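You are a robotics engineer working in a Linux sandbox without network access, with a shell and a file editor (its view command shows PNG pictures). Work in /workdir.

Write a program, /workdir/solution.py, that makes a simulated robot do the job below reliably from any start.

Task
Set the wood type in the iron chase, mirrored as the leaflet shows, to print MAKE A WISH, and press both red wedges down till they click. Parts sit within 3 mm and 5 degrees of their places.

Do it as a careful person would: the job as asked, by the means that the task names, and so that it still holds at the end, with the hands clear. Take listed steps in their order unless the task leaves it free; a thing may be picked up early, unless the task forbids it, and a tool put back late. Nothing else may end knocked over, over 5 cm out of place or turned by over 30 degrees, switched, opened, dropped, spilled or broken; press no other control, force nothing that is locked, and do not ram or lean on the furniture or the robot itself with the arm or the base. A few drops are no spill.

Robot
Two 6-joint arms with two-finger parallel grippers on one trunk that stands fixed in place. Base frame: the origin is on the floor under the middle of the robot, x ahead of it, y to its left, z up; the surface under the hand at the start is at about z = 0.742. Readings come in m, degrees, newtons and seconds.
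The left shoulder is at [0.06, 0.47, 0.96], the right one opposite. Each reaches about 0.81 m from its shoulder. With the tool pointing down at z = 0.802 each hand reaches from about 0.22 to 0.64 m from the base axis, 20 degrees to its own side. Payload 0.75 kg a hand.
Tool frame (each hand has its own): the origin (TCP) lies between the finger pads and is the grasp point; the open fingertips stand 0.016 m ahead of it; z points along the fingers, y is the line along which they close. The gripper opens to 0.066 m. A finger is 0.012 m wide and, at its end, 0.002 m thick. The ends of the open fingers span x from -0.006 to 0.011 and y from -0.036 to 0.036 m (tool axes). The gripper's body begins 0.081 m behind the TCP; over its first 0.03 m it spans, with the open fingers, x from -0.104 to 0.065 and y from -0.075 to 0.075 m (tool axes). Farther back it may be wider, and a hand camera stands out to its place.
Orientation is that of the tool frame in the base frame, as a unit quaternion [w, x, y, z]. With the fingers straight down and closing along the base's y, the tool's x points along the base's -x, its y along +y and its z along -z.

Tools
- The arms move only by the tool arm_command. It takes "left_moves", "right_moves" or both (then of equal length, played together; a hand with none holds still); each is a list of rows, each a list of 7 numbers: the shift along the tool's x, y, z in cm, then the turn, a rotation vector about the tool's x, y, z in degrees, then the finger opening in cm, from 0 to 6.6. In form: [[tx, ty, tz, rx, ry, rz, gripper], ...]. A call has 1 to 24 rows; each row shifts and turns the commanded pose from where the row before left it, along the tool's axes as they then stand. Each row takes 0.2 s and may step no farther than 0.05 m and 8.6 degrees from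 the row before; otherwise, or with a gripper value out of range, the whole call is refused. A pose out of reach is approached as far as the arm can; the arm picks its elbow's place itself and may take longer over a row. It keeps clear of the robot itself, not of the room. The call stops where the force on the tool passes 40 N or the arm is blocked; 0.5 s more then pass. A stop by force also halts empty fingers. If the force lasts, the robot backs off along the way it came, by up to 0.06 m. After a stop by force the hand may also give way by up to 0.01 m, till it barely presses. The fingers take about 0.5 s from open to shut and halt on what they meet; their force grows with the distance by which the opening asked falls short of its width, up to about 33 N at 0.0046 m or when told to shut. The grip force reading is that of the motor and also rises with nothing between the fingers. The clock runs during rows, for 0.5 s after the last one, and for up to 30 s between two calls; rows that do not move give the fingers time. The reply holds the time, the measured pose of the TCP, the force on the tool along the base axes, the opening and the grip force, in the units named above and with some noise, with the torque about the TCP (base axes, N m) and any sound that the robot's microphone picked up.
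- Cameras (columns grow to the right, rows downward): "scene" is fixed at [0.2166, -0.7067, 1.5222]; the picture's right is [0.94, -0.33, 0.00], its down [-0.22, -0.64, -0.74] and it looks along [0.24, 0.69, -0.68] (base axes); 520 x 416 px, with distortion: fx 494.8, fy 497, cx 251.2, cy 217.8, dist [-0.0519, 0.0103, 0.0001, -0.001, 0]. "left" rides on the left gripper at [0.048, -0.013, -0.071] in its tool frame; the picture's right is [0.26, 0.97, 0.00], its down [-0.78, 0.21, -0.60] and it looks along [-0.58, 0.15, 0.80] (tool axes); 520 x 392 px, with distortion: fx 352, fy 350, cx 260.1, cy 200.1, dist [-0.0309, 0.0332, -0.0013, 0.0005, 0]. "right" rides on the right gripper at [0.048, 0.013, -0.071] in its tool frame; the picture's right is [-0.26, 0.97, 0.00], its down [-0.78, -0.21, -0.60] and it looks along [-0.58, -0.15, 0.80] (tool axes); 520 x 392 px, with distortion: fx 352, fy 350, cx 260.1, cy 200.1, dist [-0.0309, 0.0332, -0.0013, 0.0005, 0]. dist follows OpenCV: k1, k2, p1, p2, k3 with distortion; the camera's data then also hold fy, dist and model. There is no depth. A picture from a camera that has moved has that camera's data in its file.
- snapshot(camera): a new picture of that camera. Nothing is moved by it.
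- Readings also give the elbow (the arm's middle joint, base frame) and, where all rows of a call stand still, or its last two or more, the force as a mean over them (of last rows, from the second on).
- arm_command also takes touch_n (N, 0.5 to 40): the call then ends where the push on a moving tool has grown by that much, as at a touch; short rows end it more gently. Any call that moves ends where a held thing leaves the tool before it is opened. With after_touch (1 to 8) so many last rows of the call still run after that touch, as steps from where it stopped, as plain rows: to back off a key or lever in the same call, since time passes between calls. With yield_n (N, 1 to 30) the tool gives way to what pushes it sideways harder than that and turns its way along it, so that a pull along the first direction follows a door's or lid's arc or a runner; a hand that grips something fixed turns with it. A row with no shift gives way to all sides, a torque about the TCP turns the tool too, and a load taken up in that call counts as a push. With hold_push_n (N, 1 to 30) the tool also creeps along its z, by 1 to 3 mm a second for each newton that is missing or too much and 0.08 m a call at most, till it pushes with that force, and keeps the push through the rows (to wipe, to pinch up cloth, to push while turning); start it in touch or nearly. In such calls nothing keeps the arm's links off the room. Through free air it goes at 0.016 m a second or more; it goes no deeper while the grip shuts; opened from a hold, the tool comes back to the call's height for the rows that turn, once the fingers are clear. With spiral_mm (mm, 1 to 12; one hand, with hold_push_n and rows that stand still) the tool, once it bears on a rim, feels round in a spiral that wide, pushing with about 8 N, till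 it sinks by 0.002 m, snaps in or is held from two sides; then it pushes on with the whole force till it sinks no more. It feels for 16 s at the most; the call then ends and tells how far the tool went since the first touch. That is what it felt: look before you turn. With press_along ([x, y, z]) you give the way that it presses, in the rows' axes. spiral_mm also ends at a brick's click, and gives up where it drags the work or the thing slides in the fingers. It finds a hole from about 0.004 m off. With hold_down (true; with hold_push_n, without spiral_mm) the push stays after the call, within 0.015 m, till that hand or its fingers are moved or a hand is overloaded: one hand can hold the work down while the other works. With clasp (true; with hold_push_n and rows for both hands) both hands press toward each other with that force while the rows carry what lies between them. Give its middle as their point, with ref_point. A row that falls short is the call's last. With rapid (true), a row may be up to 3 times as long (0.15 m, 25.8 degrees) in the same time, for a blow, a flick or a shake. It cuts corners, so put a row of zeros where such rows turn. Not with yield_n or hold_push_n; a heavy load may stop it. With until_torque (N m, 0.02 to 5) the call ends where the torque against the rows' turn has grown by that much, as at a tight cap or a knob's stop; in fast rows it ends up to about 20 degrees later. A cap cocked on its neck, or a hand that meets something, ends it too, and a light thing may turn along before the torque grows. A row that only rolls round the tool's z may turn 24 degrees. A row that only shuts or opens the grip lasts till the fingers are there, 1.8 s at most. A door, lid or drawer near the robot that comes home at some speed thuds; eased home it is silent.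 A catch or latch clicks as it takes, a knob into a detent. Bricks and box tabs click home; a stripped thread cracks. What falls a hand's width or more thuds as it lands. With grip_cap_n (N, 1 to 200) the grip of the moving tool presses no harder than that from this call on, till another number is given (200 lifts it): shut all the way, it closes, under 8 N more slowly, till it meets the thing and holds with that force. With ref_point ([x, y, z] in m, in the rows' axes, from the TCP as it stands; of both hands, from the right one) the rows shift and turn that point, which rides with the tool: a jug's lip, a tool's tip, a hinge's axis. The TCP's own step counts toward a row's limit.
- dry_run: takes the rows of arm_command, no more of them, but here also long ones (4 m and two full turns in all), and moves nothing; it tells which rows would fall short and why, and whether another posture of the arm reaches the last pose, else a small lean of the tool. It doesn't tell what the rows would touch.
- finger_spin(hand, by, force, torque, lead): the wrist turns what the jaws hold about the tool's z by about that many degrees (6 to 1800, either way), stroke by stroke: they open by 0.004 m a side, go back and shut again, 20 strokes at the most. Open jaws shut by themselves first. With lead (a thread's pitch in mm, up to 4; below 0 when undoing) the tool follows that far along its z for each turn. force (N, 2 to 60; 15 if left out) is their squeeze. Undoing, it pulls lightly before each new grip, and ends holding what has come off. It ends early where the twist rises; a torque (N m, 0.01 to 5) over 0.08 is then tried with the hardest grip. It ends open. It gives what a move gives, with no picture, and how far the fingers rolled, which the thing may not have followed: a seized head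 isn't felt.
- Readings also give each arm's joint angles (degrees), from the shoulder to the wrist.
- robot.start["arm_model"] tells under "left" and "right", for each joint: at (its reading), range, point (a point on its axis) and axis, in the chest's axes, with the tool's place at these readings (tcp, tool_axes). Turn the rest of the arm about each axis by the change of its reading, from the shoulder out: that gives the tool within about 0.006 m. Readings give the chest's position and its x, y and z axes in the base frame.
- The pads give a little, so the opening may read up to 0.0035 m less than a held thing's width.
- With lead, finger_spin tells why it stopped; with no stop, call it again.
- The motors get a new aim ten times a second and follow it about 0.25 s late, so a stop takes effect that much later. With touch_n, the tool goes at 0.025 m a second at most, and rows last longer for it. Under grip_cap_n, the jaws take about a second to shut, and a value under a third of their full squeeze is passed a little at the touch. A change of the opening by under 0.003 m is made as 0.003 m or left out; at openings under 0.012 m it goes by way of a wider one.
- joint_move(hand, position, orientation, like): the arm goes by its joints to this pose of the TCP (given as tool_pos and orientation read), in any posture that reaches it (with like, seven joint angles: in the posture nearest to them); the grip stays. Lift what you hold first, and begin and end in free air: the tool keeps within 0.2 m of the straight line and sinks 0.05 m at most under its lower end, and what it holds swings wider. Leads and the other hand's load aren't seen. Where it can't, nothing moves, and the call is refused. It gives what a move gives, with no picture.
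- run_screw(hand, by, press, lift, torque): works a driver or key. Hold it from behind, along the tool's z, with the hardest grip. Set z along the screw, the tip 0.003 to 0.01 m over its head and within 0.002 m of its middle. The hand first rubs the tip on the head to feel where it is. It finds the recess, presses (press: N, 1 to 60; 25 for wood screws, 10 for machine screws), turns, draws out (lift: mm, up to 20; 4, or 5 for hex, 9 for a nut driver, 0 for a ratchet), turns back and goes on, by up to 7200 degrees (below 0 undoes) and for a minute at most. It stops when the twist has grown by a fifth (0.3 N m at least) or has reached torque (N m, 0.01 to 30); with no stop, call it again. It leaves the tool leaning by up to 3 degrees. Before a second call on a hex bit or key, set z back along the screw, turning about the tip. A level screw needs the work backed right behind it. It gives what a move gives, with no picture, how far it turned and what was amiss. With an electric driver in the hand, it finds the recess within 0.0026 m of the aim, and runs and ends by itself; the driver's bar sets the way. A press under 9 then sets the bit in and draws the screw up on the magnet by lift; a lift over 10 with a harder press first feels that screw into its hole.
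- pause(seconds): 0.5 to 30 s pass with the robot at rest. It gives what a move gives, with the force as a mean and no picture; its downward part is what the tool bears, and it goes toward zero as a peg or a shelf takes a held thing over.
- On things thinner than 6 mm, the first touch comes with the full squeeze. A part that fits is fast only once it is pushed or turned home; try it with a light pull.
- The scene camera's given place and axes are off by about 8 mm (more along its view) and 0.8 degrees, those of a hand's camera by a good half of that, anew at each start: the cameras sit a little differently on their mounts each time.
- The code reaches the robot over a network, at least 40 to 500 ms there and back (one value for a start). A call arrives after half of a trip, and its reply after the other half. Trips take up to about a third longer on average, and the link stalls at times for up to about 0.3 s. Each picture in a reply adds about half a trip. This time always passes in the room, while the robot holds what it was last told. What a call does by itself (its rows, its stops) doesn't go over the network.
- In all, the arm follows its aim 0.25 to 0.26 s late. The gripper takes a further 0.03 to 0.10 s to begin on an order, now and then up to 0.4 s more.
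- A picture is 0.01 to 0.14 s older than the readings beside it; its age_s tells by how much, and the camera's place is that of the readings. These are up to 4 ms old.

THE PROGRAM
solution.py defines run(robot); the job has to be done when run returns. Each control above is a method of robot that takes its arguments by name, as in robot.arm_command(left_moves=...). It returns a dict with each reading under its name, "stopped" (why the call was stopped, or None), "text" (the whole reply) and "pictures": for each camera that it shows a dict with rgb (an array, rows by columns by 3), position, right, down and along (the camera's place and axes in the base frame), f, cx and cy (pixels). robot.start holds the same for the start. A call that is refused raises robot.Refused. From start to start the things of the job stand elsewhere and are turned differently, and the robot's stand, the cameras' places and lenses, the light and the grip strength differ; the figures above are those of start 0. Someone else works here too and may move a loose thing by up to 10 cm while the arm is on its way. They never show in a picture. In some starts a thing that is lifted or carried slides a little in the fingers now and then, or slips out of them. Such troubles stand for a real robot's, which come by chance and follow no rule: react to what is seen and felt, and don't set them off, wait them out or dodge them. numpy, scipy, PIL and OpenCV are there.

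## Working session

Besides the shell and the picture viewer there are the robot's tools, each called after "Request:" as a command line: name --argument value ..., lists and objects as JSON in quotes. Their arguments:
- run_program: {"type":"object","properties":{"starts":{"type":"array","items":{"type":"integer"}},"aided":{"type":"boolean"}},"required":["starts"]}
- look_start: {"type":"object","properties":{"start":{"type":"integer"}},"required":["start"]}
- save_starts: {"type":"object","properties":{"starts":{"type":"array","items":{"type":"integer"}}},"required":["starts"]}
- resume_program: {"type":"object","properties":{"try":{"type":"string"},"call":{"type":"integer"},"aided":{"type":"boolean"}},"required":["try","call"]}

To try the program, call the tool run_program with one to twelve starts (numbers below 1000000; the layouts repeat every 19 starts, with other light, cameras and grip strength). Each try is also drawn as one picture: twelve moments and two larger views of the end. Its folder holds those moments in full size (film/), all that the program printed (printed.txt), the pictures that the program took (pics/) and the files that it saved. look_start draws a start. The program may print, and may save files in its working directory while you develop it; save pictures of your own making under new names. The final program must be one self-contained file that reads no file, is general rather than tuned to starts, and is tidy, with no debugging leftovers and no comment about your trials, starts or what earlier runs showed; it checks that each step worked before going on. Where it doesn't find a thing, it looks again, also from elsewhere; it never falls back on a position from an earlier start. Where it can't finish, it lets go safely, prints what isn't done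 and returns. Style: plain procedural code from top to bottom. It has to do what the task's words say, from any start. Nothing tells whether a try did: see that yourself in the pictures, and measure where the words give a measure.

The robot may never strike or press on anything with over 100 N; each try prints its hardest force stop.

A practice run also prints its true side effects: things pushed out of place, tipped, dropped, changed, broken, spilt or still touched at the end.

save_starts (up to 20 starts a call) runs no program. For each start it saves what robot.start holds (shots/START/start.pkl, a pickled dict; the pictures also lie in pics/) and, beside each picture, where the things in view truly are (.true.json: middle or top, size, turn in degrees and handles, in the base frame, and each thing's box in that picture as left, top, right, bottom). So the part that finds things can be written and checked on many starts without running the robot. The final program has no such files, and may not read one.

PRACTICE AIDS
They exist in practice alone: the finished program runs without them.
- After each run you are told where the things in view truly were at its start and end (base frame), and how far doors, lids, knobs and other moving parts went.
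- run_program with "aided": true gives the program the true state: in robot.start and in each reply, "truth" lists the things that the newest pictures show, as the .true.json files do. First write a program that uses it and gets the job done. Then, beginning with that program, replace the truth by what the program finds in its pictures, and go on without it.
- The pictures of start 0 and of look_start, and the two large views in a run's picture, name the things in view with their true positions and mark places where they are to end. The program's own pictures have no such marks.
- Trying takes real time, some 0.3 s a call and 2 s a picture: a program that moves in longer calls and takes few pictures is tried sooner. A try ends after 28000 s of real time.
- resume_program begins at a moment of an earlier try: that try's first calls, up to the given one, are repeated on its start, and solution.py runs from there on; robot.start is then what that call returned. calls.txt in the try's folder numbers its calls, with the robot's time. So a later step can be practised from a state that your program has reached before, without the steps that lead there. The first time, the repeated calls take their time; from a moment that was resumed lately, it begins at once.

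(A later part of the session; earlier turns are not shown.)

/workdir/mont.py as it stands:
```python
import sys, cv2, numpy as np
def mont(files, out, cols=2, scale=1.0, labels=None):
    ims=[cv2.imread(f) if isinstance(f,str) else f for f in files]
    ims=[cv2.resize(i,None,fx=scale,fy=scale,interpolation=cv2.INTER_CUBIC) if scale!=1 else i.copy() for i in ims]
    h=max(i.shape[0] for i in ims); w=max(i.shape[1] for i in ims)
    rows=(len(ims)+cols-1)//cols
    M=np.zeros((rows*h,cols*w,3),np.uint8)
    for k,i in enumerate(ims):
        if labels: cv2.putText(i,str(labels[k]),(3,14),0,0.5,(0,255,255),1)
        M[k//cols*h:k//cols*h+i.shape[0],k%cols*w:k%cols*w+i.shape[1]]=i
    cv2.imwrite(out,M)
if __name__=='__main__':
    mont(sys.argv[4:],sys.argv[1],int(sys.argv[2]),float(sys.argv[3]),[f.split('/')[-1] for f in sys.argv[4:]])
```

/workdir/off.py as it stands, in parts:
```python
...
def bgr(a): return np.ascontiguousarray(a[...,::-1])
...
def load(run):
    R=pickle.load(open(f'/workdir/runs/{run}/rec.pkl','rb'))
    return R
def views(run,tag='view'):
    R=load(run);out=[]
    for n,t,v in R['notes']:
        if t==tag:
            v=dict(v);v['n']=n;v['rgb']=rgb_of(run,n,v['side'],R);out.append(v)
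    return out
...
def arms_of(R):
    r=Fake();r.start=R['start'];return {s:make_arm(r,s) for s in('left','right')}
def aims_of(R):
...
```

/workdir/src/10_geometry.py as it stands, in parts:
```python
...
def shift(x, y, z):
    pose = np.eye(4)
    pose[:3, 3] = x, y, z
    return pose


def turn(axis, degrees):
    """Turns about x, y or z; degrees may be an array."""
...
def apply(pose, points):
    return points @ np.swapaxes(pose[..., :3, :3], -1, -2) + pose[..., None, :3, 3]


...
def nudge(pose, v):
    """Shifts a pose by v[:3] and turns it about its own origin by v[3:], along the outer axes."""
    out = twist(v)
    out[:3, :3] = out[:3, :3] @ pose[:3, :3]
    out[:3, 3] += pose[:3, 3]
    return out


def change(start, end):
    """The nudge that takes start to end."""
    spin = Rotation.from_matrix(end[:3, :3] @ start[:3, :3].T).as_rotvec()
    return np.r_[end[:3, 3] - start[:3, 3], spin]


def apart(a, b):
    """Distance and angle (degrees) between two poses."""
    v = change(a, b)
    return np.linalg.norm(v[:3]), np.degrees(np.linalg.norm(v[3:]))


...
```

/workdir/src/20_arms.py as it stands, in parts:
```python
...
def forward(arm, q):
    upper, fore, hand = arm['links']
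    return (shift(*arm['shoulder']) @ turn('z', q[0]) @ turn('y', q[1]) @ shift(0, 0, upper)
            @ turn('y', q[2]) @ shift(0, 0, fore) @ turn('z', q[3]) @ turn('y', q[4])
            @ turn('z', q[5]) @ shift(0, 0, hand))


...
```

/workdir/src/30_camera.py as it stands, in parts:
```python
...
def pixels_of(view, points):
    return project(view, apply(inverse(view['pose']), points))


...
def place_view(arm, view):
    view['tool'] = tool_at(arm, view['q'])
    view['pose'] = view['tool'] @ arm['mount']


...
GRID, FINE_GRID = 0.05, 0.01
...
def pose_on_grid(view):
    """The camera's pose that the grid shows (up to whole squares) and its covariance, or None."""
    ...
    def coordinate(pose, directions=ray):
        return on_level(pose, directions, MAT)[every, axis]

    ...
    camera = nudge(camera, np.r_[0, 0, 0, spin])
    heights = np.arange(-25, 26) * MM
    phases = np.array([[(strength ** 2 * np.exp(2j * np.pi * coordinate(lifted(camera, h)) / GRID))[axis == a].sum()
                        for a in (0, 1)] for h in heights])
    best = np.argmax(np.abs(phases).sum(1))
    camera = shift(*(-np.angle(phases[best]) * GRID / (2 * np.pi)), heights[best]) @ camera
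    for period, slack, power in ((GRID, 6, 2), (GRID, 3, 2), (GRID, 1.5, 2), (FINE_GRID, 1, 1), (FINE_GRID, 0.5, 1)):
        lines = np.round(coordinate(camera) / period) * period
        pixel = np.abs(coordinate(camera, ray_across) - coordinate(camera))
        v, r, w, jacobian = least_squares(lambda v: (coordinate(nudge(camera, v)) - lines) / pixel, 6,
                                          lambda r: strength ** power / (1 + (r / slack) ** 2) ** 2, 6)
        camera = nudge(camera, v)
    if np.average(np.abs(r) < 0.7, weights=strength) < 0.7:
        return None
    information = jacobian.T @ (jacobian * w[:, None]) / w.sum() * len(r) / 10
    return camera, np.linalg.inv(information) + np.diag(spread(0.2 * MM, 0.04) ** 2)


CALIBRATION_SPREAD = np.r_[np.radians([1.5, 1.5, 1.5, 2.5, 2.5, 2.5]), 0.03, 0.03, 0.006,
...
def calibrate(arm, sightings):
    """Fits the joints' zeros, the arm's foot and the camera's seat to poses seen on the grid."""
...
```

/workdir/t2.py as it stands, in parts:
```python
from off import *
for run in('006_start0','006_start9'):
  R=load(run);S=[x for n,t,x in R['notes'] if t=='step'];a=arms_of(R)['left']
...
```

View /workdir/v/a.png

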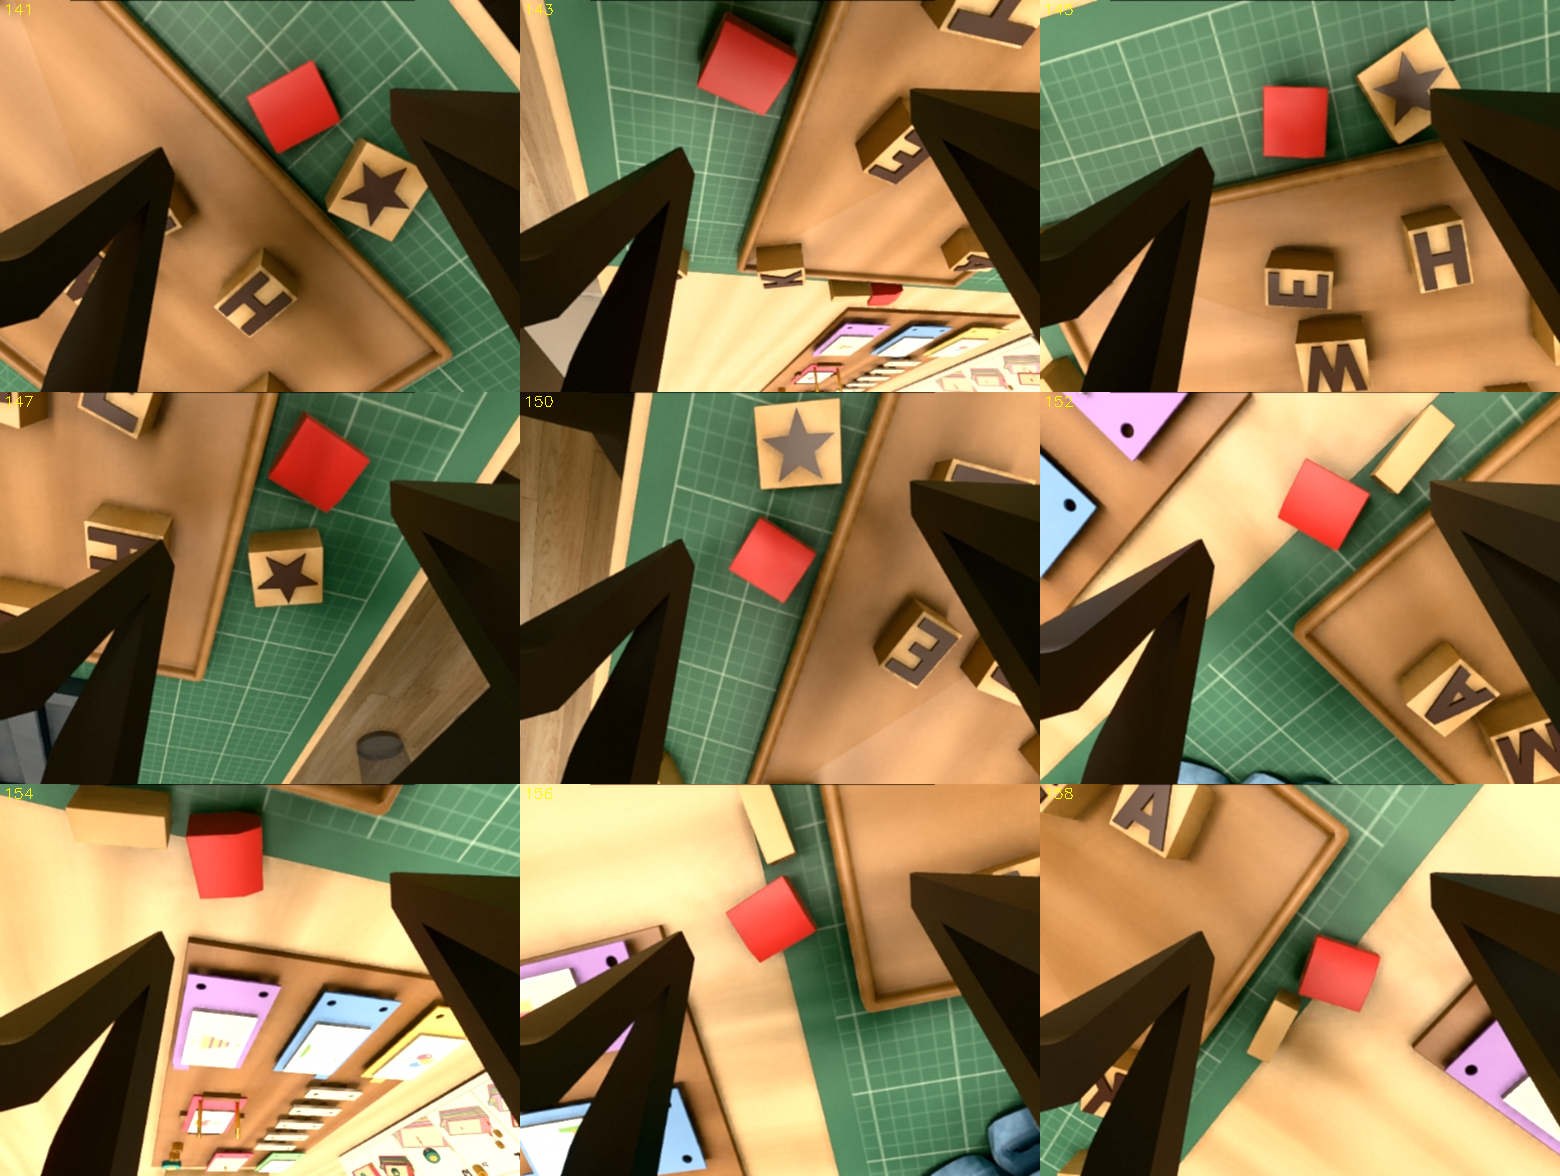

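View /workdir/v/b.png

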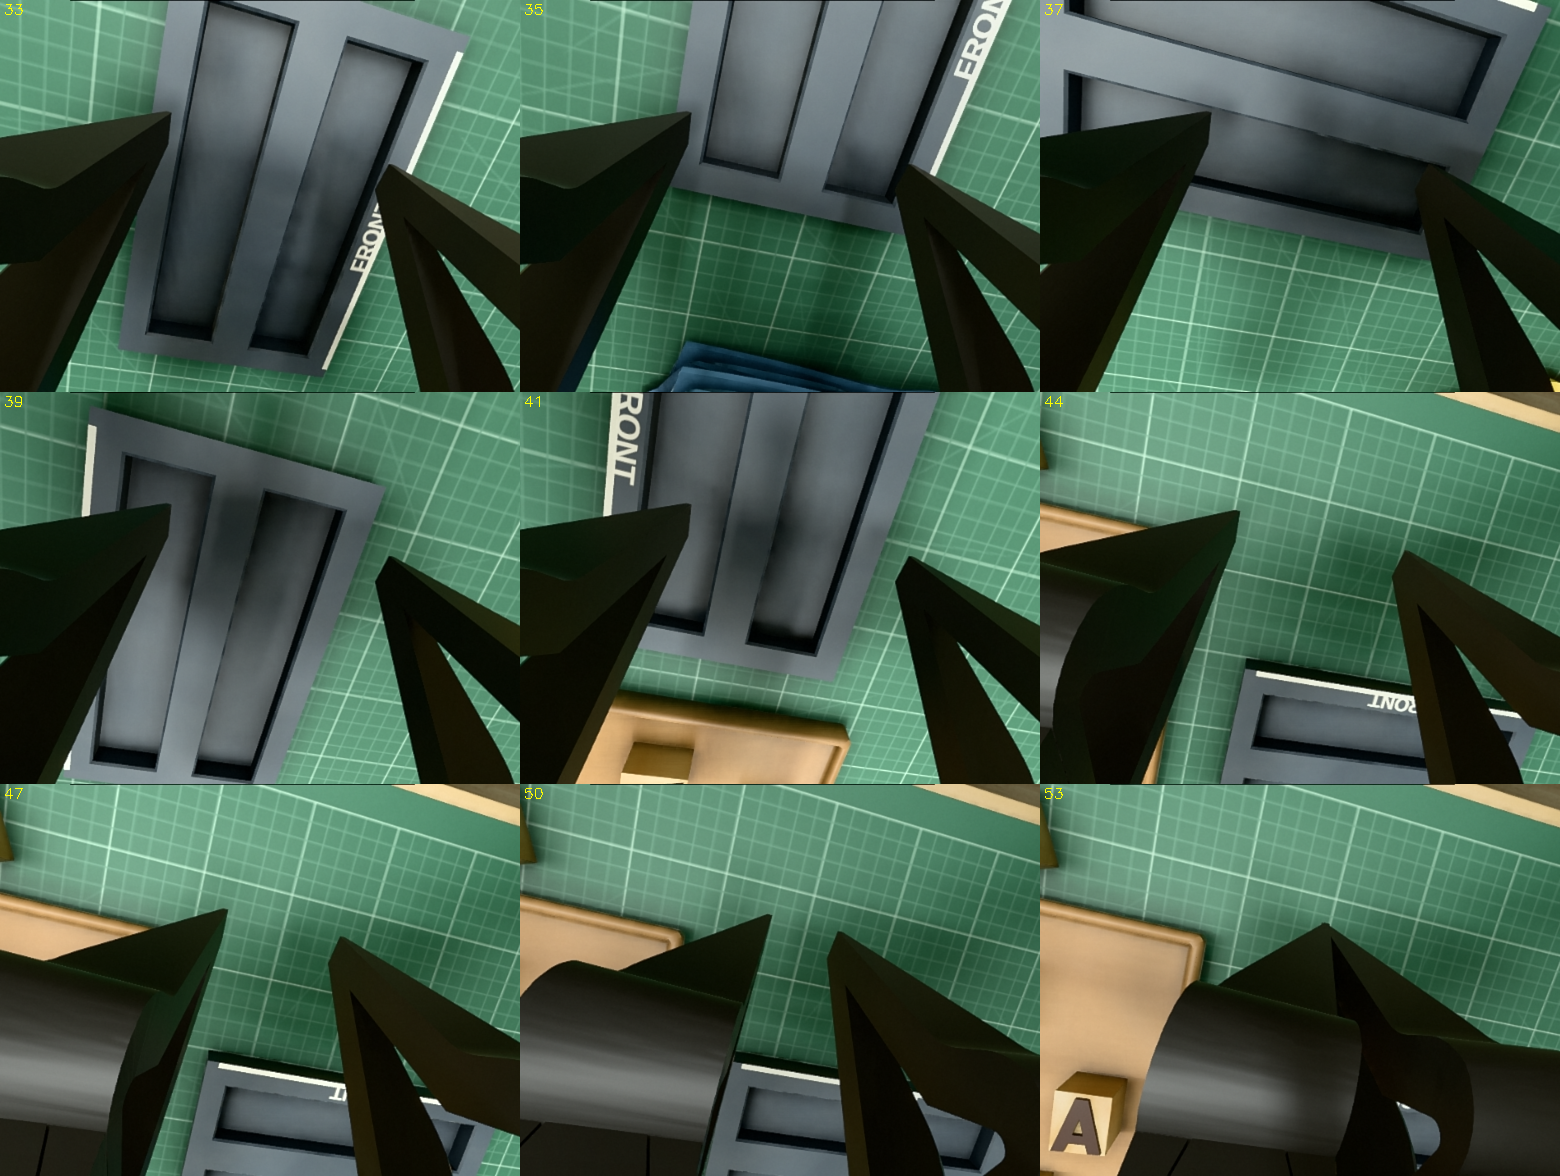

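```bash
cd /workdir && cat exp2.py && cat > t.py <<'E'
exec(open('off.py').read())
R=load('006_start0')
A=arms_of(R);a=A['left']
out=aims_of(R)
for n,s,qs,q0,q,r in out[:75]:
    aim=forward(a,qs[-1]);p=forward(a,q)
    print(n,len(qs),'aim',aim[:3,3]*1000,'err',change(aim,p)[:3]*1000,'lag',qs[-1]-q)
E
python3 t.py
```

```text
def run(robot):
    a=make_arm(robot,'left');rng=np.random.default_rng(0)
    for pos in[(0.47,0.2,0.86),(0.33,0.05,0.86)]:
      move(a,hand_pose(pos,90,20));q0=a['q'].copy()
      for mode in range(4):
        for i in range(22):
            d=np.exp(rng.uniform(np.log(0.1),np.log(2),6))*np.where(rng.uniform(size=6)<0.5-np.clip((a['q']-q0)*0.2,-.5,.5),1,-1)
            q=a['q'].copy();ff=np.sign(d)*FRICTION;prev=backward(a,a['aim'])
            if mode==0: aims=[q+d+ff]
            if mode==1: aims=[q+d*t+ff for t in(0.2,0.7,1)]
            if mode==2: aims=[q+d*t+ff for t in(0.2,0.7,1,1,1,1)]
            if mode==3: aims=[prev+(q+d+ff-prev)*t for t in(0.3,0.55,0.75,0.88,0.96,1)]
            send(a,aims);q1=a['q'].copy();q2=None
            if i%3==0:
                send(a,aims[-1:]*3 if i%2 else [q1]*3);q2=a['q'].copy()
            keep('step',(pos,mode,i,q,d,aims[-1],q1,q2,prev))
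    g=hand_pose((0.40,0.2,0.88),45,10)
    for k in range(3):
        T=forward(a,a['q']) if k==1 else g
        r=robot.joint_move(hand='left',position=T[:3,3].tolist(),orientation=np.roll(Rotation.from_matrix(T[:3,:3]).as_quat(),1).tolist())
        take_reading(a,r);a['aim']=T;note('jm',r['t'],backward(a,T)-a['q'])
    for i in range(12):
        d=np.ones(6)*(-1)**i;q=a['q'].copy();aims=[q+(d*t+d*FRICTION) for t in(0.2,0.7,1,1)];send(a,aims);note('lag',aims[-1]-a['q'])
1 13 aim [468.2 202.3 852.1] err [ 0.2 -2.9  5.4] lag [ 0.26  0.36  0.5  -0.05 -0.54 -0.35]
2 1 aim [473.07 188.95 869.14] err [-3.47  1.45 -9.74] lag [-0.02 -1.08 -0.05  0.03 -0.5   0.27]
3 3 aim [469.58 190.39 859.37] err [ 0.12 -0.89  0.73] lag [ 0.07  0.01  0.13  0.05 -0.06  0.06]
4 1 aim [463.2  206.72 845.77] err [ 2.4  -4.42  6.43] lag [ 0.26  0.52  0.34  0.38  0.33 -0.14]
5 1 aim [448.95 197.74 834.24] err [ 2.65 -1.44  6.16] lag [-0.02  0.44  0.55 -0.03 -0.39 -0.1 ]
6 1 aim [460.57 186.54 867.94] err [ -2.97   1.46 -11.64] lag [-0.05 -1.17 -0.4   0.26  0.25 -0.04]
7 3 aim [460.57 186.54 867.94] err [ -2.77   0.86 -10.44] lag [-0.03 -1.17 -0.16  0.28 -0.05 -0.03]
8 1 aim [458.74 189.76 848.16] err [-2.74 -2.06  2.14] lag [ 0.32  0.57 -0.6   0.27  0.35 -0.02]
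9 1 aim [459.33 193.91 854.05] err [-1.33 -2.71 -5.55] lag [ 0.14 -1.02  0.49  0.6  -0.34 -0.59]
10 1 aim [467.06 183.7  873.43] err [ -4.16   2.2  -11.23] lag [-0.08 -1.09 -0.38  0.16 -0.29  0.02]
11 3 aim [462.88 185.94 862.2 ] err [ 0.32 -0.44  0.4 ] lag [-0.   -0.07  0.19  0.05 -0.16 -0.  ]
12 1 aim [458.97 188.38 867.86] err [ 0.73  0.42 -7.76] lag [-0.33 -1.23  0.39  0.76 -0.15 -0.49]
13 1 aim [450.6  193.78 870.29] err [ 1.6  -0.18 -6.59] lag [-0.12 -0.97  0.22  0.29  0.45 -0.18]
14 1 aim [460.99 194.02 855.73] err [-3.09 -1.22  2.27] lag [ 0.19  0.4  -0.23  0.21 -0.42 -0.04]
15 3 aim [460.99 194.02 855.73] err [-2.59 -1.32  2.17] lag [ 0.16  0.36 -0.21  0.29 -0.32 -0.13]
16 1 aim [441.05 199.28 837.42] err [ 4.25 -1.58  5.38] lag [-0.2   0.43  0.3   0.51  0.36 -0.31]
17 1 aim [444.66 185.18 836.63] err [-1.86  1.62  1.47] lag [-0.19  0.35 -0.34  0.29 -0.43 -0.18]
18 1 aim [441.05 188.08 823.68] err [-0.45 -1.68  3.92] lag [ 0.14  0.59 -0.26  0.27  0.18 -0.51]
19 3 aim [440.56 186.41 827.63] err [-0.76 -0.41 -0.63] lag [ 0.03 -0.2   0.22  0.06 -0.4   0.07]
20 1 aim [458.6  194.29 842.01] err [-2.9   1.01 -8.51] lag [ 0.02 -0.92 -0.2   0.11  0.02 -0.22]
21 1 aim [454.27 175.13 849.16] err [ -4.57   3.47 -10.96] lag [-0.21 -1.08 -0.41  0.2  -0.42 -0.34]
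22 1 aim [458.84 189.84 847.64] err [-3.44  0.06 -8.94] lag [ 0.08 -0.89 -0.39  0.41  0.27 -0.22]
23 3 aim [458.84 189.84 847.64] err [-3.24  0.06 -8.54] lag [ 0.07 -0.88 -0.32  0.39  0.19 -0.18]
24 1 aim [442.83 192.8  834.1 ] err [ 1.97 -0.8  -3.3 ] lag [-0.16 -0.86  0.74  0.33 -0.29  0.13]
25 1 aim [460.77 191.35 851.91] err [ -4.67   0.95 -11.11] lag [ 0.05 -1.15 -0.36  0.28 -0.08 -0.49]
26 1 aim [479.21 201.21 839.98] err [-2.31 -1.21  2.82] lag [ 0.02  0.44 -0.31  0.66 -0.29 -0.14]
27 3 aim [476.88 200.01 842.81] err [ 0.42 -0.31 -0.11] lag [-0.03 -0.12  0.17  0.11 -0.11  0.03]
28 1 aim [474.22 211.11 843.72] err [-0.12 -3.01 -5.62] lag [ 0.24 -0.95  0.42  0.35  0.19 -0.36]
29 1 aim [463.94 209.85 850.62] err [ 1.86 -0.35 -7.62] lag [-0.16 -1.24  0.47  0.44  0.3  -0.05]
30 1 aim [469.22 190.85 861.82] err [ -4.92   0.95 -10.62] lag [ 0.03 -1.14 -0.21  0.28 -0.49  0.15]
31 3 aim [469.22 190.85 861.82] err [ -4.22   0.45 -10.02] lag [ 0.07 -1.13 -0.08  0.19 -0.44  0.27]
32 3 aim [461.6  190.03 855.65] err [ 1.5  -0.03 -5.45] lag [-0.15 -1.07  0.71  0.13 -0.33 -0.  ]
33 3 aim [463.05 190.03 850.24] err [-0.15 -0.43 -0.14] lag [-0.02 -0.04 -0.01  0.26  0.   -0.33]
34 3 aim [468.25 177.97 868.97] err [-1.95  1.63 -9.47] lag [-0.12 -1.05 -0.09  0.17 -0.13  0.1 ]
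35 3 aim [469.41 184.89 863.29] err [-0.91 -2.29 -4.49] lag [ 0.11 -0.85  0.49  0.45 -0.37 -0.67]
36 3 aim [479.42 195.62 871.41] err [ -3.72  -1.02 -10.91] lag [ 0.17 -1.3   0.02  0.34 -0.26  0.25]
37 3 aim [479.42 195.62 871.41] err [ -3.42  -1.02 -10.41] lag [ 0.13 -1.25  0.02  0.43 -0.23  0.09]
38 3 aim [481.89 205.01 864.95] err [-1.49 -3.01 -5.85] lag [ 0.25 -1.09  0.68  0.27 -0.6  -0.12]
39 3 aim [469.45 200.14 846.58] err [ 3.55 -1.54  5.82] lag [-0.07  0.5   0.24  0.28  0.36 -0.16]
40 3 aim [464.82 192.61 858.81] err [ 1.78  0.09 -7.41] lag [-0.19 -1.22  0.54  0.31  0.07 -0.08]
41 3 aim [466.53 192.74 851.43] err [-0.33 -0.34 -0.13] lag [-0.02 -0.03 -0.02  0.24 -0.03 -0.19]
42 3 aim [471.58 192.74 838.92] err [-1.08 -1.14  2.28] lag [ 0.18  0.39 -0.23  0.02  0.08  0.05]
43 3 aim [482.82 199.77 856.05] err [ -4.42   0.23 -10.95] lag [ 0.03 -1.14 -0.3   0.52 -0.12 -0.57]
44 3 aim [475.45 201.23 852.6 ] err [ 0.05  0.57 -9.  ] lag [-0.25 -1.37  0.46  0.55 -0.23 -0.36]
45 3 aim [475.45 201.23 852.6 ] err [-0.05  0.47 -8.7 ] lag [-0.25 -1.28  0.34  0.63 -0.11 -0.43]
46 3 aim [471.9  188.61 857.13] err [-0.8   1.29 -8.43] lag [-0.15 -1.11  0.22  0.12 -0.22 -0.03]
47 3 aim [468.8  199.88 838.04] err [ 1.3  -3.58  5.56] lag [ 0.24  0.46  0.29  0.26  0.05 -0.58]
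48 3 aim [473.9  185.64 866.43] err [ -2.5    2.96 -11.63] lag [-0.16 -1.03 -0.57  0.07  0.37  0.1 ]
49 3 aim [471.38 188.59 854.8 ] err [-0.18 -0.99  1.2 ] lag [ 0.05  0.05  0.14  0.14 -0.18  0.06]
50 3 aim [464.71 186.28 855.99] err [-0.11 -0.38 -5.69] lag [-0.12 -0.97  0.45  0.45 -0.34 -0.39]
51 3 aim [467.22 196.83 853.84] err [-2.22 -2.83 -7.44] lag [ 0.29 -1.08  0.26  0.41 -0.04 -0.29]
52 3 aim [468.1  187.28 866.64] err [-2.2   2.52 -9.74] lag [-0.32 -1.06 -0.23  0.51 -0.18 -0.28]
53 3 aim [468.1  187.28 866.64] err [-2.1   2.32 -9.24] lag [-0.3  -1.04 -0.15  0.48 -0.26 -0.21]
54 3 aim [474.69 206.09 867.12] err [-4.19 -0.49 -9.32] lag [ 0.02 -0.95 -0.41  0.77 -0.01 -0.21]
55 3 aim [482.54 208.02 876.64] err [ -4.64  -0.32 -11.24] lag [ 0.14 -1.3  -0.03  0.22 -0.55 -0.13]
56 3 aim [472.18 208.13 849.63] err [ 2.82 -0.63  5.97] lag [-0.3   0.4   0.4   0.64 -0.29 -0.59]
57 3 aim [474.92 207.52 855.63] err [-0.42 -0.32  0.07] lag [ 0.01 -0.01  0.    0.13 -0.1   0.09]
58 3 aim [470.1  201.75 862.3 ] err [ 0.5   1.45 -7.2 ] lag [-0.3  -1.14  0.44  0.28 -0.37 -0.24]
59 3 aim [469.48 205.31 865.32] err [ -1.88   1.39 -10.12] lag [-0.29 -1.1  -0.34  0.83  0.24 -0.76]
60 3 aim [463.79 212.97 837.01] err [ 1.01 -3.07  4.89] lag [ 0.17  0.35  0.36  0.3  -0.21 -0.57]
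61 3 aim [463.79 212.97 837.01] err [ 0.91 -2.97  4.59] lag [ 0.18  0.3   0.4   0.24 -0.27 -0.44]
62 6 aim [480.16 215.21 861.63] err [-4.36 -1.01 -9.63] lag [ 0.08 -1.1  -0.2   0.67 -0.22 -0.27]
63 3 aim [475.74 214.26 852.03] err [ 0.26 -0.76  0.27] lag [ 0.01 -0.02  0.05  0.19  0.05 -0.21]
64 6 aim [469.09 200.88 856.95] err [-0.49  0.72 -6.25] lag [-0.11 -0.96  0.36  0.07 -0.38  0.1 ]
65 6 aim [467.63 200.73 852.31] err [-0.53  1.07 -6.01] lag [-0.26 -0.92  0.27  0.42 -0.4  -0.18]
66 6 aim [457.29 203.18 848.09] err [ 0.21  0.32 -5.89] lag [-0.09 -0.83  0.17  0.18  0.15 -0.14]
67 3 aim [457.29 203.18 848.09] err [-0.19  0.32 -5.69] lag [-0.12 -0.79  0.11  0.31  0.07 -0.32]
68 6 aim [475.24 215.19 854.05] err [-5.14 -0.09 -9.35] lag [ 0.1  -1.03 -0.22  0.37 -0.44 -0.55]
69 6 aim [487.6  207.72 862.92] err [-2.    0.68 -7.92] lag [-0.13 -0.93 -0.06  0.47 -0.16 -0.17]
70 6 aim [477.23 211.08 861.02] err [ 0.67  0.22 -7.12] lag [-0.16 -0.96  0.1   0.45  0.36 -0.34]
71 3 aim [477.92 211.28 853.9 ] err [-0.42 -0.48 -0.5 ] lag [ 0.02  0.03 -0.21  0.25  0.26 -0.23]
72 6 aim [479.92 207.07 867.17] err [-2.62  3.03 -9.87] lag [-0.32 -0.86 -0.59  0.47  0.18 -0.46]
73 6 aim [460.9  206.99 857.61] err [ 0.8  -0.29 -5.81] lag [-0.1  -0.87  0.21  0.36  0.25 -0.29]
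74 6 aim [465.89 202.28 863.03] err [-2.09  1.92 -8.03] lag [-0.31 -0.9  -0.21  0.62 -0.17 -0.36]
75 3 aim [465.89 202.28 863.03] err [-1.99  1.82 -7.63] lag [-0.3  -0.88 -0.15  0.6  -0.24 -0.31]
```

```bash
cd /workdir && tail -18 runs/006_start0/log.txt && tail -18 runs/006_start9/log.txt
```

```text
[243] jm 338.4 [ 0.11 -1.76 -0.71 -0.13  0.33  0.41]
[244] jm 339.2 [-0.02 -0.28  0.03 -0.01 -0.1  -0.  ]
[245] jm 340.1 [ 0.1  -1.73 -0.72  0.04  0.22  0.2 ]
[246] lag [ 0.14 -0.23 -0.23 -0.01  0.4   0.02]
[247] lag [-0.25 -1.77 -0.64 -0.15 -0.2  -0.11]
[248] lag [ 0.04 -0.2  -0.33  0.26  0.29 -0.18]
[249] lag [-0.21 -1.79 -0.49 -0.17 -0.29 -0.33]
[250] lag [ 0.07 -0.2  -0.12  0.3   0.37 -0.1 ]
[251] lag [-0.16 -1.67 -0.61 -0.21 -0.25 -0.  ]
[252] lag [ 0.23 -0.25  0.01  0.07  0.37  0.2 ]
[253] lag [ 0.01 -1.61 -0.56 -0.24 -0.04  0.11]
[254] lag [ 0.09 -0.25 -0.15  0.16  0.42 -0.  ]
[255] lag [-0.11 -1.72 -0.53 -0.17  0.25  0.01]
[256] lag [ 0.58  0.19  0.43  0.46  0.86 -0.19]
[257] lag [-0.2  -1.63 -0.4  -0.26 -0.19 -0.12]
[257] real 182 cpu 1
[243] jm 340.0 [-0.09 -1.74 -0.61  0.17  0.06 -0.07]
[244] jm 340.9 [ 0.   -0.34  0.03 -0.11  0.04 -0.03]
[245] jm 341.7 [-0.06 -1.86 -0.58 -0.16  0.   -0.01]
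[246] lag [ 0.24 -0.09 -0.21  0.1   0.29  0.21]
[247] lag [ 0.05 -1.68 -0.86 -0.18 -0.1  -0.11]
[248] lag [ 0.2  -0.05 -0.27  0.12  0.08  0.3 ]
[249] lag [-0.04 -1.56 -0.93 -0.29  0.02 -0.18]
[250] lag [ 0.08 -0.1  -0.2  -0.09  0.26  0.09]
[251] lag [-0.11 -1.7  -0.83 -0.25 -0.07 -0.31]
[252] lag [ 0.19 -0.45  0.43 -0.15 -0.02  0.42]
[253] lag [-0.24 -1.7  -0.39 -0.17 -0.35 -0.42]
[254] lag [ 0.03 -0.15  0.03  0.06  0.15  0.01]
[255] lag [-0.29 -1.7  -0.56 -0.22 -0.09 -0.59]
[256] lag [ 0.11 -0.09 -0.14  0.21  0.29  0.08]
[257] lag [-0.13 -1.71 -0.65 -0.   -0.09 -0.47]
[257] real 189 cpu 1
```

```bash
cd /workdir && python3 - <<'E'
s=open('src/30_camera.py').read()
s=s.replace('''        pixel = np.abs(coordinate(camera, ray_across) - coordinate(camera))
''','''        pixel = np.abs(coordinate(camera, ray_across) - coordinate(camera)) + 1e-5
''')
s=s.replace('''        camera = nudge(camera, v)
    if np.average(np.abs(r) < 0.7, weights=strength) < 0.7:
        return None
''','''        camera = nudge(camera, v)
        if abs(camera[2, 3] - view['pose'][2, 3]) > 0.03 or apart(camera, view['pose'])[1] > 12:
            return None
    if np.average(np.abs(r) < 0.7, weights=strength) < 0.7:
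        return None
    camera[:2, 3] -= np.round((camera[:2, 3] - view['pose'][:2, 3]) / GRID) * GRID
''')
open('src/30_camera.py','w').write(s)
E
cat >> off.py <<'E'
def posed(run,verbose=False):
    """views with poses from calibration on all grid views; cached"""
    f=f'/workdir/runs/{run}/posed.pkl'
    if os.path.exists(f) and not verbose: return pickle.load(open(f,'rb'))
    R=load(run);A=arms_of(R);V=views(run)
    for s,a in A.items():
        S=[]
        if s=='right': a['base']=shift(*change(shift(*A['left']['shoulder']),A['left']['base']@shift(*A['left']['shoulder']))[:3]*[1,1,0])
        for v in V:
            if v['side']!=s: continue
            place_view(a,v);o=pose_on_grid(v);v['grid']=o
            if o is None:
                if verbose: print(s,v['n'],'nogrid')
                continue
            d=change(v['pose'],o[0]);S.append((v['q'],o[0],np.linalg.inv(np.linalg.cholesky(o[1]))))
            r=calibrate(a,S)
            if verbose: print(s,v['n'],d[:3]*1000,np.degrees(d[3:]),np.sqrt(np.diag(o[1]))[:3]*1000,r[-1].round(1))
        for v in V:
            if v['side']==s: place_view(a,v)
        if verbose: print(s,'base',(apply(a['base'],a['shoulder'][None])[0]-a['shoulder'])*1000,a['offsets'])
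        a.pop('robot')
    out=(V,A,R['start'].get('truth'))
    pickle.dump(out,open(f,'wb'));return out
E
cat > t.py <<'E'
exec(open('off.py').read())
posed(sys.argv[1],True)
E
python3 t.py 005_start4 | cut -c1-120
```

```text
left 3 [ -3.4  -20.17  -5.97] [ 9.17 -2.23  2.15] [0.62 0.58 0.48] 0.0
left 5 [ 2.04 -2.32  0.49] [-0.25  0.13  0.17] [0.48 0.47 0.31] 0.1
left 7 [ 1.07 -1.57 -0.94] [ 0.07 -0.06  0.03] [0.55 0.5  0.31] 0.3
left 9 [-0.11  2.37 -0.4 ] [ 0.32 -0.42 -0.15] [0.46 0.42 0.29] 0.5
left 11 [-0.79  0.42 -0.06] [-0.01  0.04 -0.11] [0.95 0.56 0.37] 0.5
left 13 [ 0.33 -0.2   0.1 ] [0.11 0.09 0.06] [0.35 0.32 0.35] 0.5
left 15 [ 0.04 -0.29  0.18] [ 0.16 -0.11  0.13] [0.33 0.54 0.37] 0.7
left 17 [0.13 0.56 0.06] [-0.04 -0.01  0.05] [0.4  0.5  0.32] 0.5
left 19 [ 0.44 -0.1   0.27] [0.09 0.16 0.03] [0.42 0.56 0.4 ] 0.5
left 21 [ 0.21 -0.4   0.41] [0.08 0.   0.07] [0.55 0.44 0.34] 0.8
left 23 [-1.    0.33 -0.01] [0.03 0.08 0.26] [0.32 0.26 0.31] 2.7
left 25 [-0.32 -0.41 -0.11] [ 0.05 -0.12  0.02] [0.43 0.39 0.33] 0.7
left 28 [0.95 7.54 1.05] [-0.15  0.1   1.3 ] [0.32 0.58 0.24] 16.3
left 30 [-0.07  0.23 -0.04] [0.05 0.16 0.12] [0.32 0.28 0.43] 1.3
left 32 [-0.79  0.48  0.41] [0.03 0.09 0.32] [0.97 0.35 0.32] 3.0
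left 34 [-0.07  0.09 -0.06] [0.07 0.11 0.06] [0.41 0.27 0.43] 0.8
left 36 [-0.58  0.38  0.26] [ 0.04 -0.25  0.26] [0.35 0.85 0.38] 2.5
left 39 [-0.44 -0.47  0.47] [0.11 0.01 0.16] [0.28 0.62 0.23] 1.6
left 41 [-0.1  -0.24 -0.24] [ 0.09  0.12 -0.03] [0.31 0.27 0.35] 0.8
left 43 [-0.03 -0.6  -0.4 ] [ 0.1  -0.12  0.03] [0.34 0.28 0.25] 1.2
left 45 [-0.12 -0.83 -0.31] [ 0.12 -0.09 -0.02] [0.31 0.29 0.25] 1.2
left 47 [ 0.15 -0.68 -0.08] [ 0.07 -0.09  0.06] [0.32 0.35 0.29] 0.9
left 49 [-0.09 -0.51 -0.11] [-0.01 -0.05 -0.05] [0.3  0.28 0.24] 0.8
left 51 [ 0.   -0.32  0.42] [-0.   -0.01  0.04] [0.37 0.33 0.25] 0.8
left 54 [0.21 0.08 0.06] [ 0.04 -0.06  0.02] [0.53 0.39 0.31] 0.7
left 57 [0.01 0.22 0.35] [ 0.05 -0.07  0.01] [0.51 0.38 0.31] 1.0
left 60 [ 0.21 -0.02  0.1 ] [ 0.02 -0.07  0.01] [0.42 0.33 0.26] 0.7
left 63 [ 0.06  0.15 -0.02] [ 0.02 -0.08  0.  ] [0.73 0.41 0.26] 0.6
left 66 [ 0.03  0.02 -0.08] [-0.   -0.05 -0.02] [0.53 0.4  0.29] 0.4
left base [ -1.12 -18.09  -1.1 ] [-1.73 -0.06  0.21  5.28  3.47 -5.48]
right 93 [-14.43   5.24  10.07] [1.51 0.18 0.11] [3.98 1.97 0.85] 0.0
right 95 [-1.69 -2.11  1.01] [0.02 0.01 0.03] [1.06 1.58 1.05] 0.1
right 97 nogrid
right 99 nogrid
right 101 [ 0.65 -2.99  2.43] [-0.01 -0.03  0.15] [1.49 1.18 0.4 ] 0.2
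right 103 nogrid
right 105 nogrid
right 107 [ 0.27 -2.21 -0.69] [0.05 0.22 0.07] [0.35 0.37 0.38] 0.1
right 109 [-0.28  0.18 -0.42] [-0.05 -0.04 -0.09] [1.07 0.85 1.13] 0.2
right 111 [-0.25 -0.96 -0.5 ] [ 0.2  -0.12  0.04] [1.11 1.04 0.73] 0.4
right 113 [ 0.28 -0.1  -0.03] [ 0.04  0.02 -0.  ] [0.37 0.6  0.29] 0.1
right 115 [-0.51 -0.12 -0.55] [ 0.05 -0.16 -0.01] [0.62 0.65 0.59] 0.4
right 117 [ 0.48 -0.14 -0.01] [0.04 0.07 0.02] [0.69 0.47 0.43] 0.4
right 119 nogrid
right 121 nogrid
right 123 nogrid
right 125 [-0.03 -0.09 -0.09] [ 0.01 -0.01 -0.06] [0.4  1.09 0.33] 0.4
right 127 [-0.78 -0.01 -0.81] [ 0.07 -0.23  0.01] [0.42 0.73 0.63] 0.7
right 129 [-0.74 -0.06 -0.97] [ 0.11 -0.27 -0.03] [0.88 0.5  0.75] 0.6
right 131 nogrid
right 133 [0.17 0.33 0.11] [-0.15  0.05 -0.  ] [0.36 0.87 0.37] 0.3
right 135 nogrid
right 137 [-17.64  -0.7    1.71] [ 0.5   0.52 -0.26] [6.46 2.63 4.1 ] 27.5
right 139 [ 0.74 -0.51 -0.4 ] [ 0.06  0.17 -0.1 ] [0.65 1.03 0.57] 0.4
right 142 [ 0.4  -0.08 -0.24] [0.   0.06 0.02] [0.61 0.52 0.79] 0.4
right 145 nogrid
right 147 [-0.42 -0.6  -0.51] [ 0.07 -0.18  0.09] [2.51 3.15 2.23] 0.2
right 149 [0.63 1.01 1.66] [-0.41  0.32  0.  ] [3.17 2.92 3.46] 0.6
right 151 nogrid
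right 153 nogrid
right 155 nogrid
right 158 [0.13 0.34 0.4 ] [-0.08  0.07 -0.04] [0.5  0.37 0.5 ] 0.6
right 161 [-0.34  0.16 -0.02] [-0.01 -0.04  0.02] [0.96 0.99 0.38] 0.4
right 164 [0.05 0.2  0.21] [-0.09  0.01 -0.02] [0.98 0.93 0.37] 0.4
right 167 [0.21 0.11 0.04] [-0.04  0.05  0.01] [0.93 0.88 0.36] 0.1
right 170 [0.19 0.52 0.21] [-0.13  0.03 -0.01] [1.38 1.09 0.48] 0.3
right 173 [ 0.05 -0.1   0.06] [ 0.01  0.01 -0.01] [0.95 0.91 0.35] 0.2
right base [-17.77 -15.62   0.9 ] [-0.27  0.46 -0.23  0.84 -0.43 -0.64]
```

```bash
cd /workdir && cat >> off.py <<'E'
def rect(v,pose,w,h,res):
    """picture of plane z=0 of pose; x right, y up"""
    X,Y=np.meshgrid(np.arange(-w/2,w/2,res)+res/2,-(np.arange(-h/2,h/2,res)+res/2))
    P=apply(pose,np.c_[X.ravel(),Y.ravel(),0*X.ravel()])
    u=pixels_of(v,P).astype(np.float32).reshape(*X.shape,2)
    return cv2.remap(v['rgb'],u[...,0],u[...,1],cv2.INTER_CUBIC)
E
cat > t.py <<'E'
exec(open('off.py').read())
V,A,T=posed('005_start0')
print(A['left']['offsets'],A['right']['offsets'])
c=[t for t in T if 'chase' in t['name']][0]['centre']
W=[v for v in V if v.get('tag')=='iron chase']
ims=[]
for v in W:
    if v['grid']: v['pose']=v['grid'][0]
    ims.append(bgr(rect(v,shift(c[0],c[1],0.758)@turn('z',-90),0.23,0.15,0.0003)))
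mont(ims[:4],'v/a.png',2,1.0,[v['n'] for v in W])
E
python3 t.py
```

```text
[-0.77 -0.51  0.19  2.53  0.32  0.26] [-0.61 -0.59  0.08  2.02 -2.18  2.44]
```

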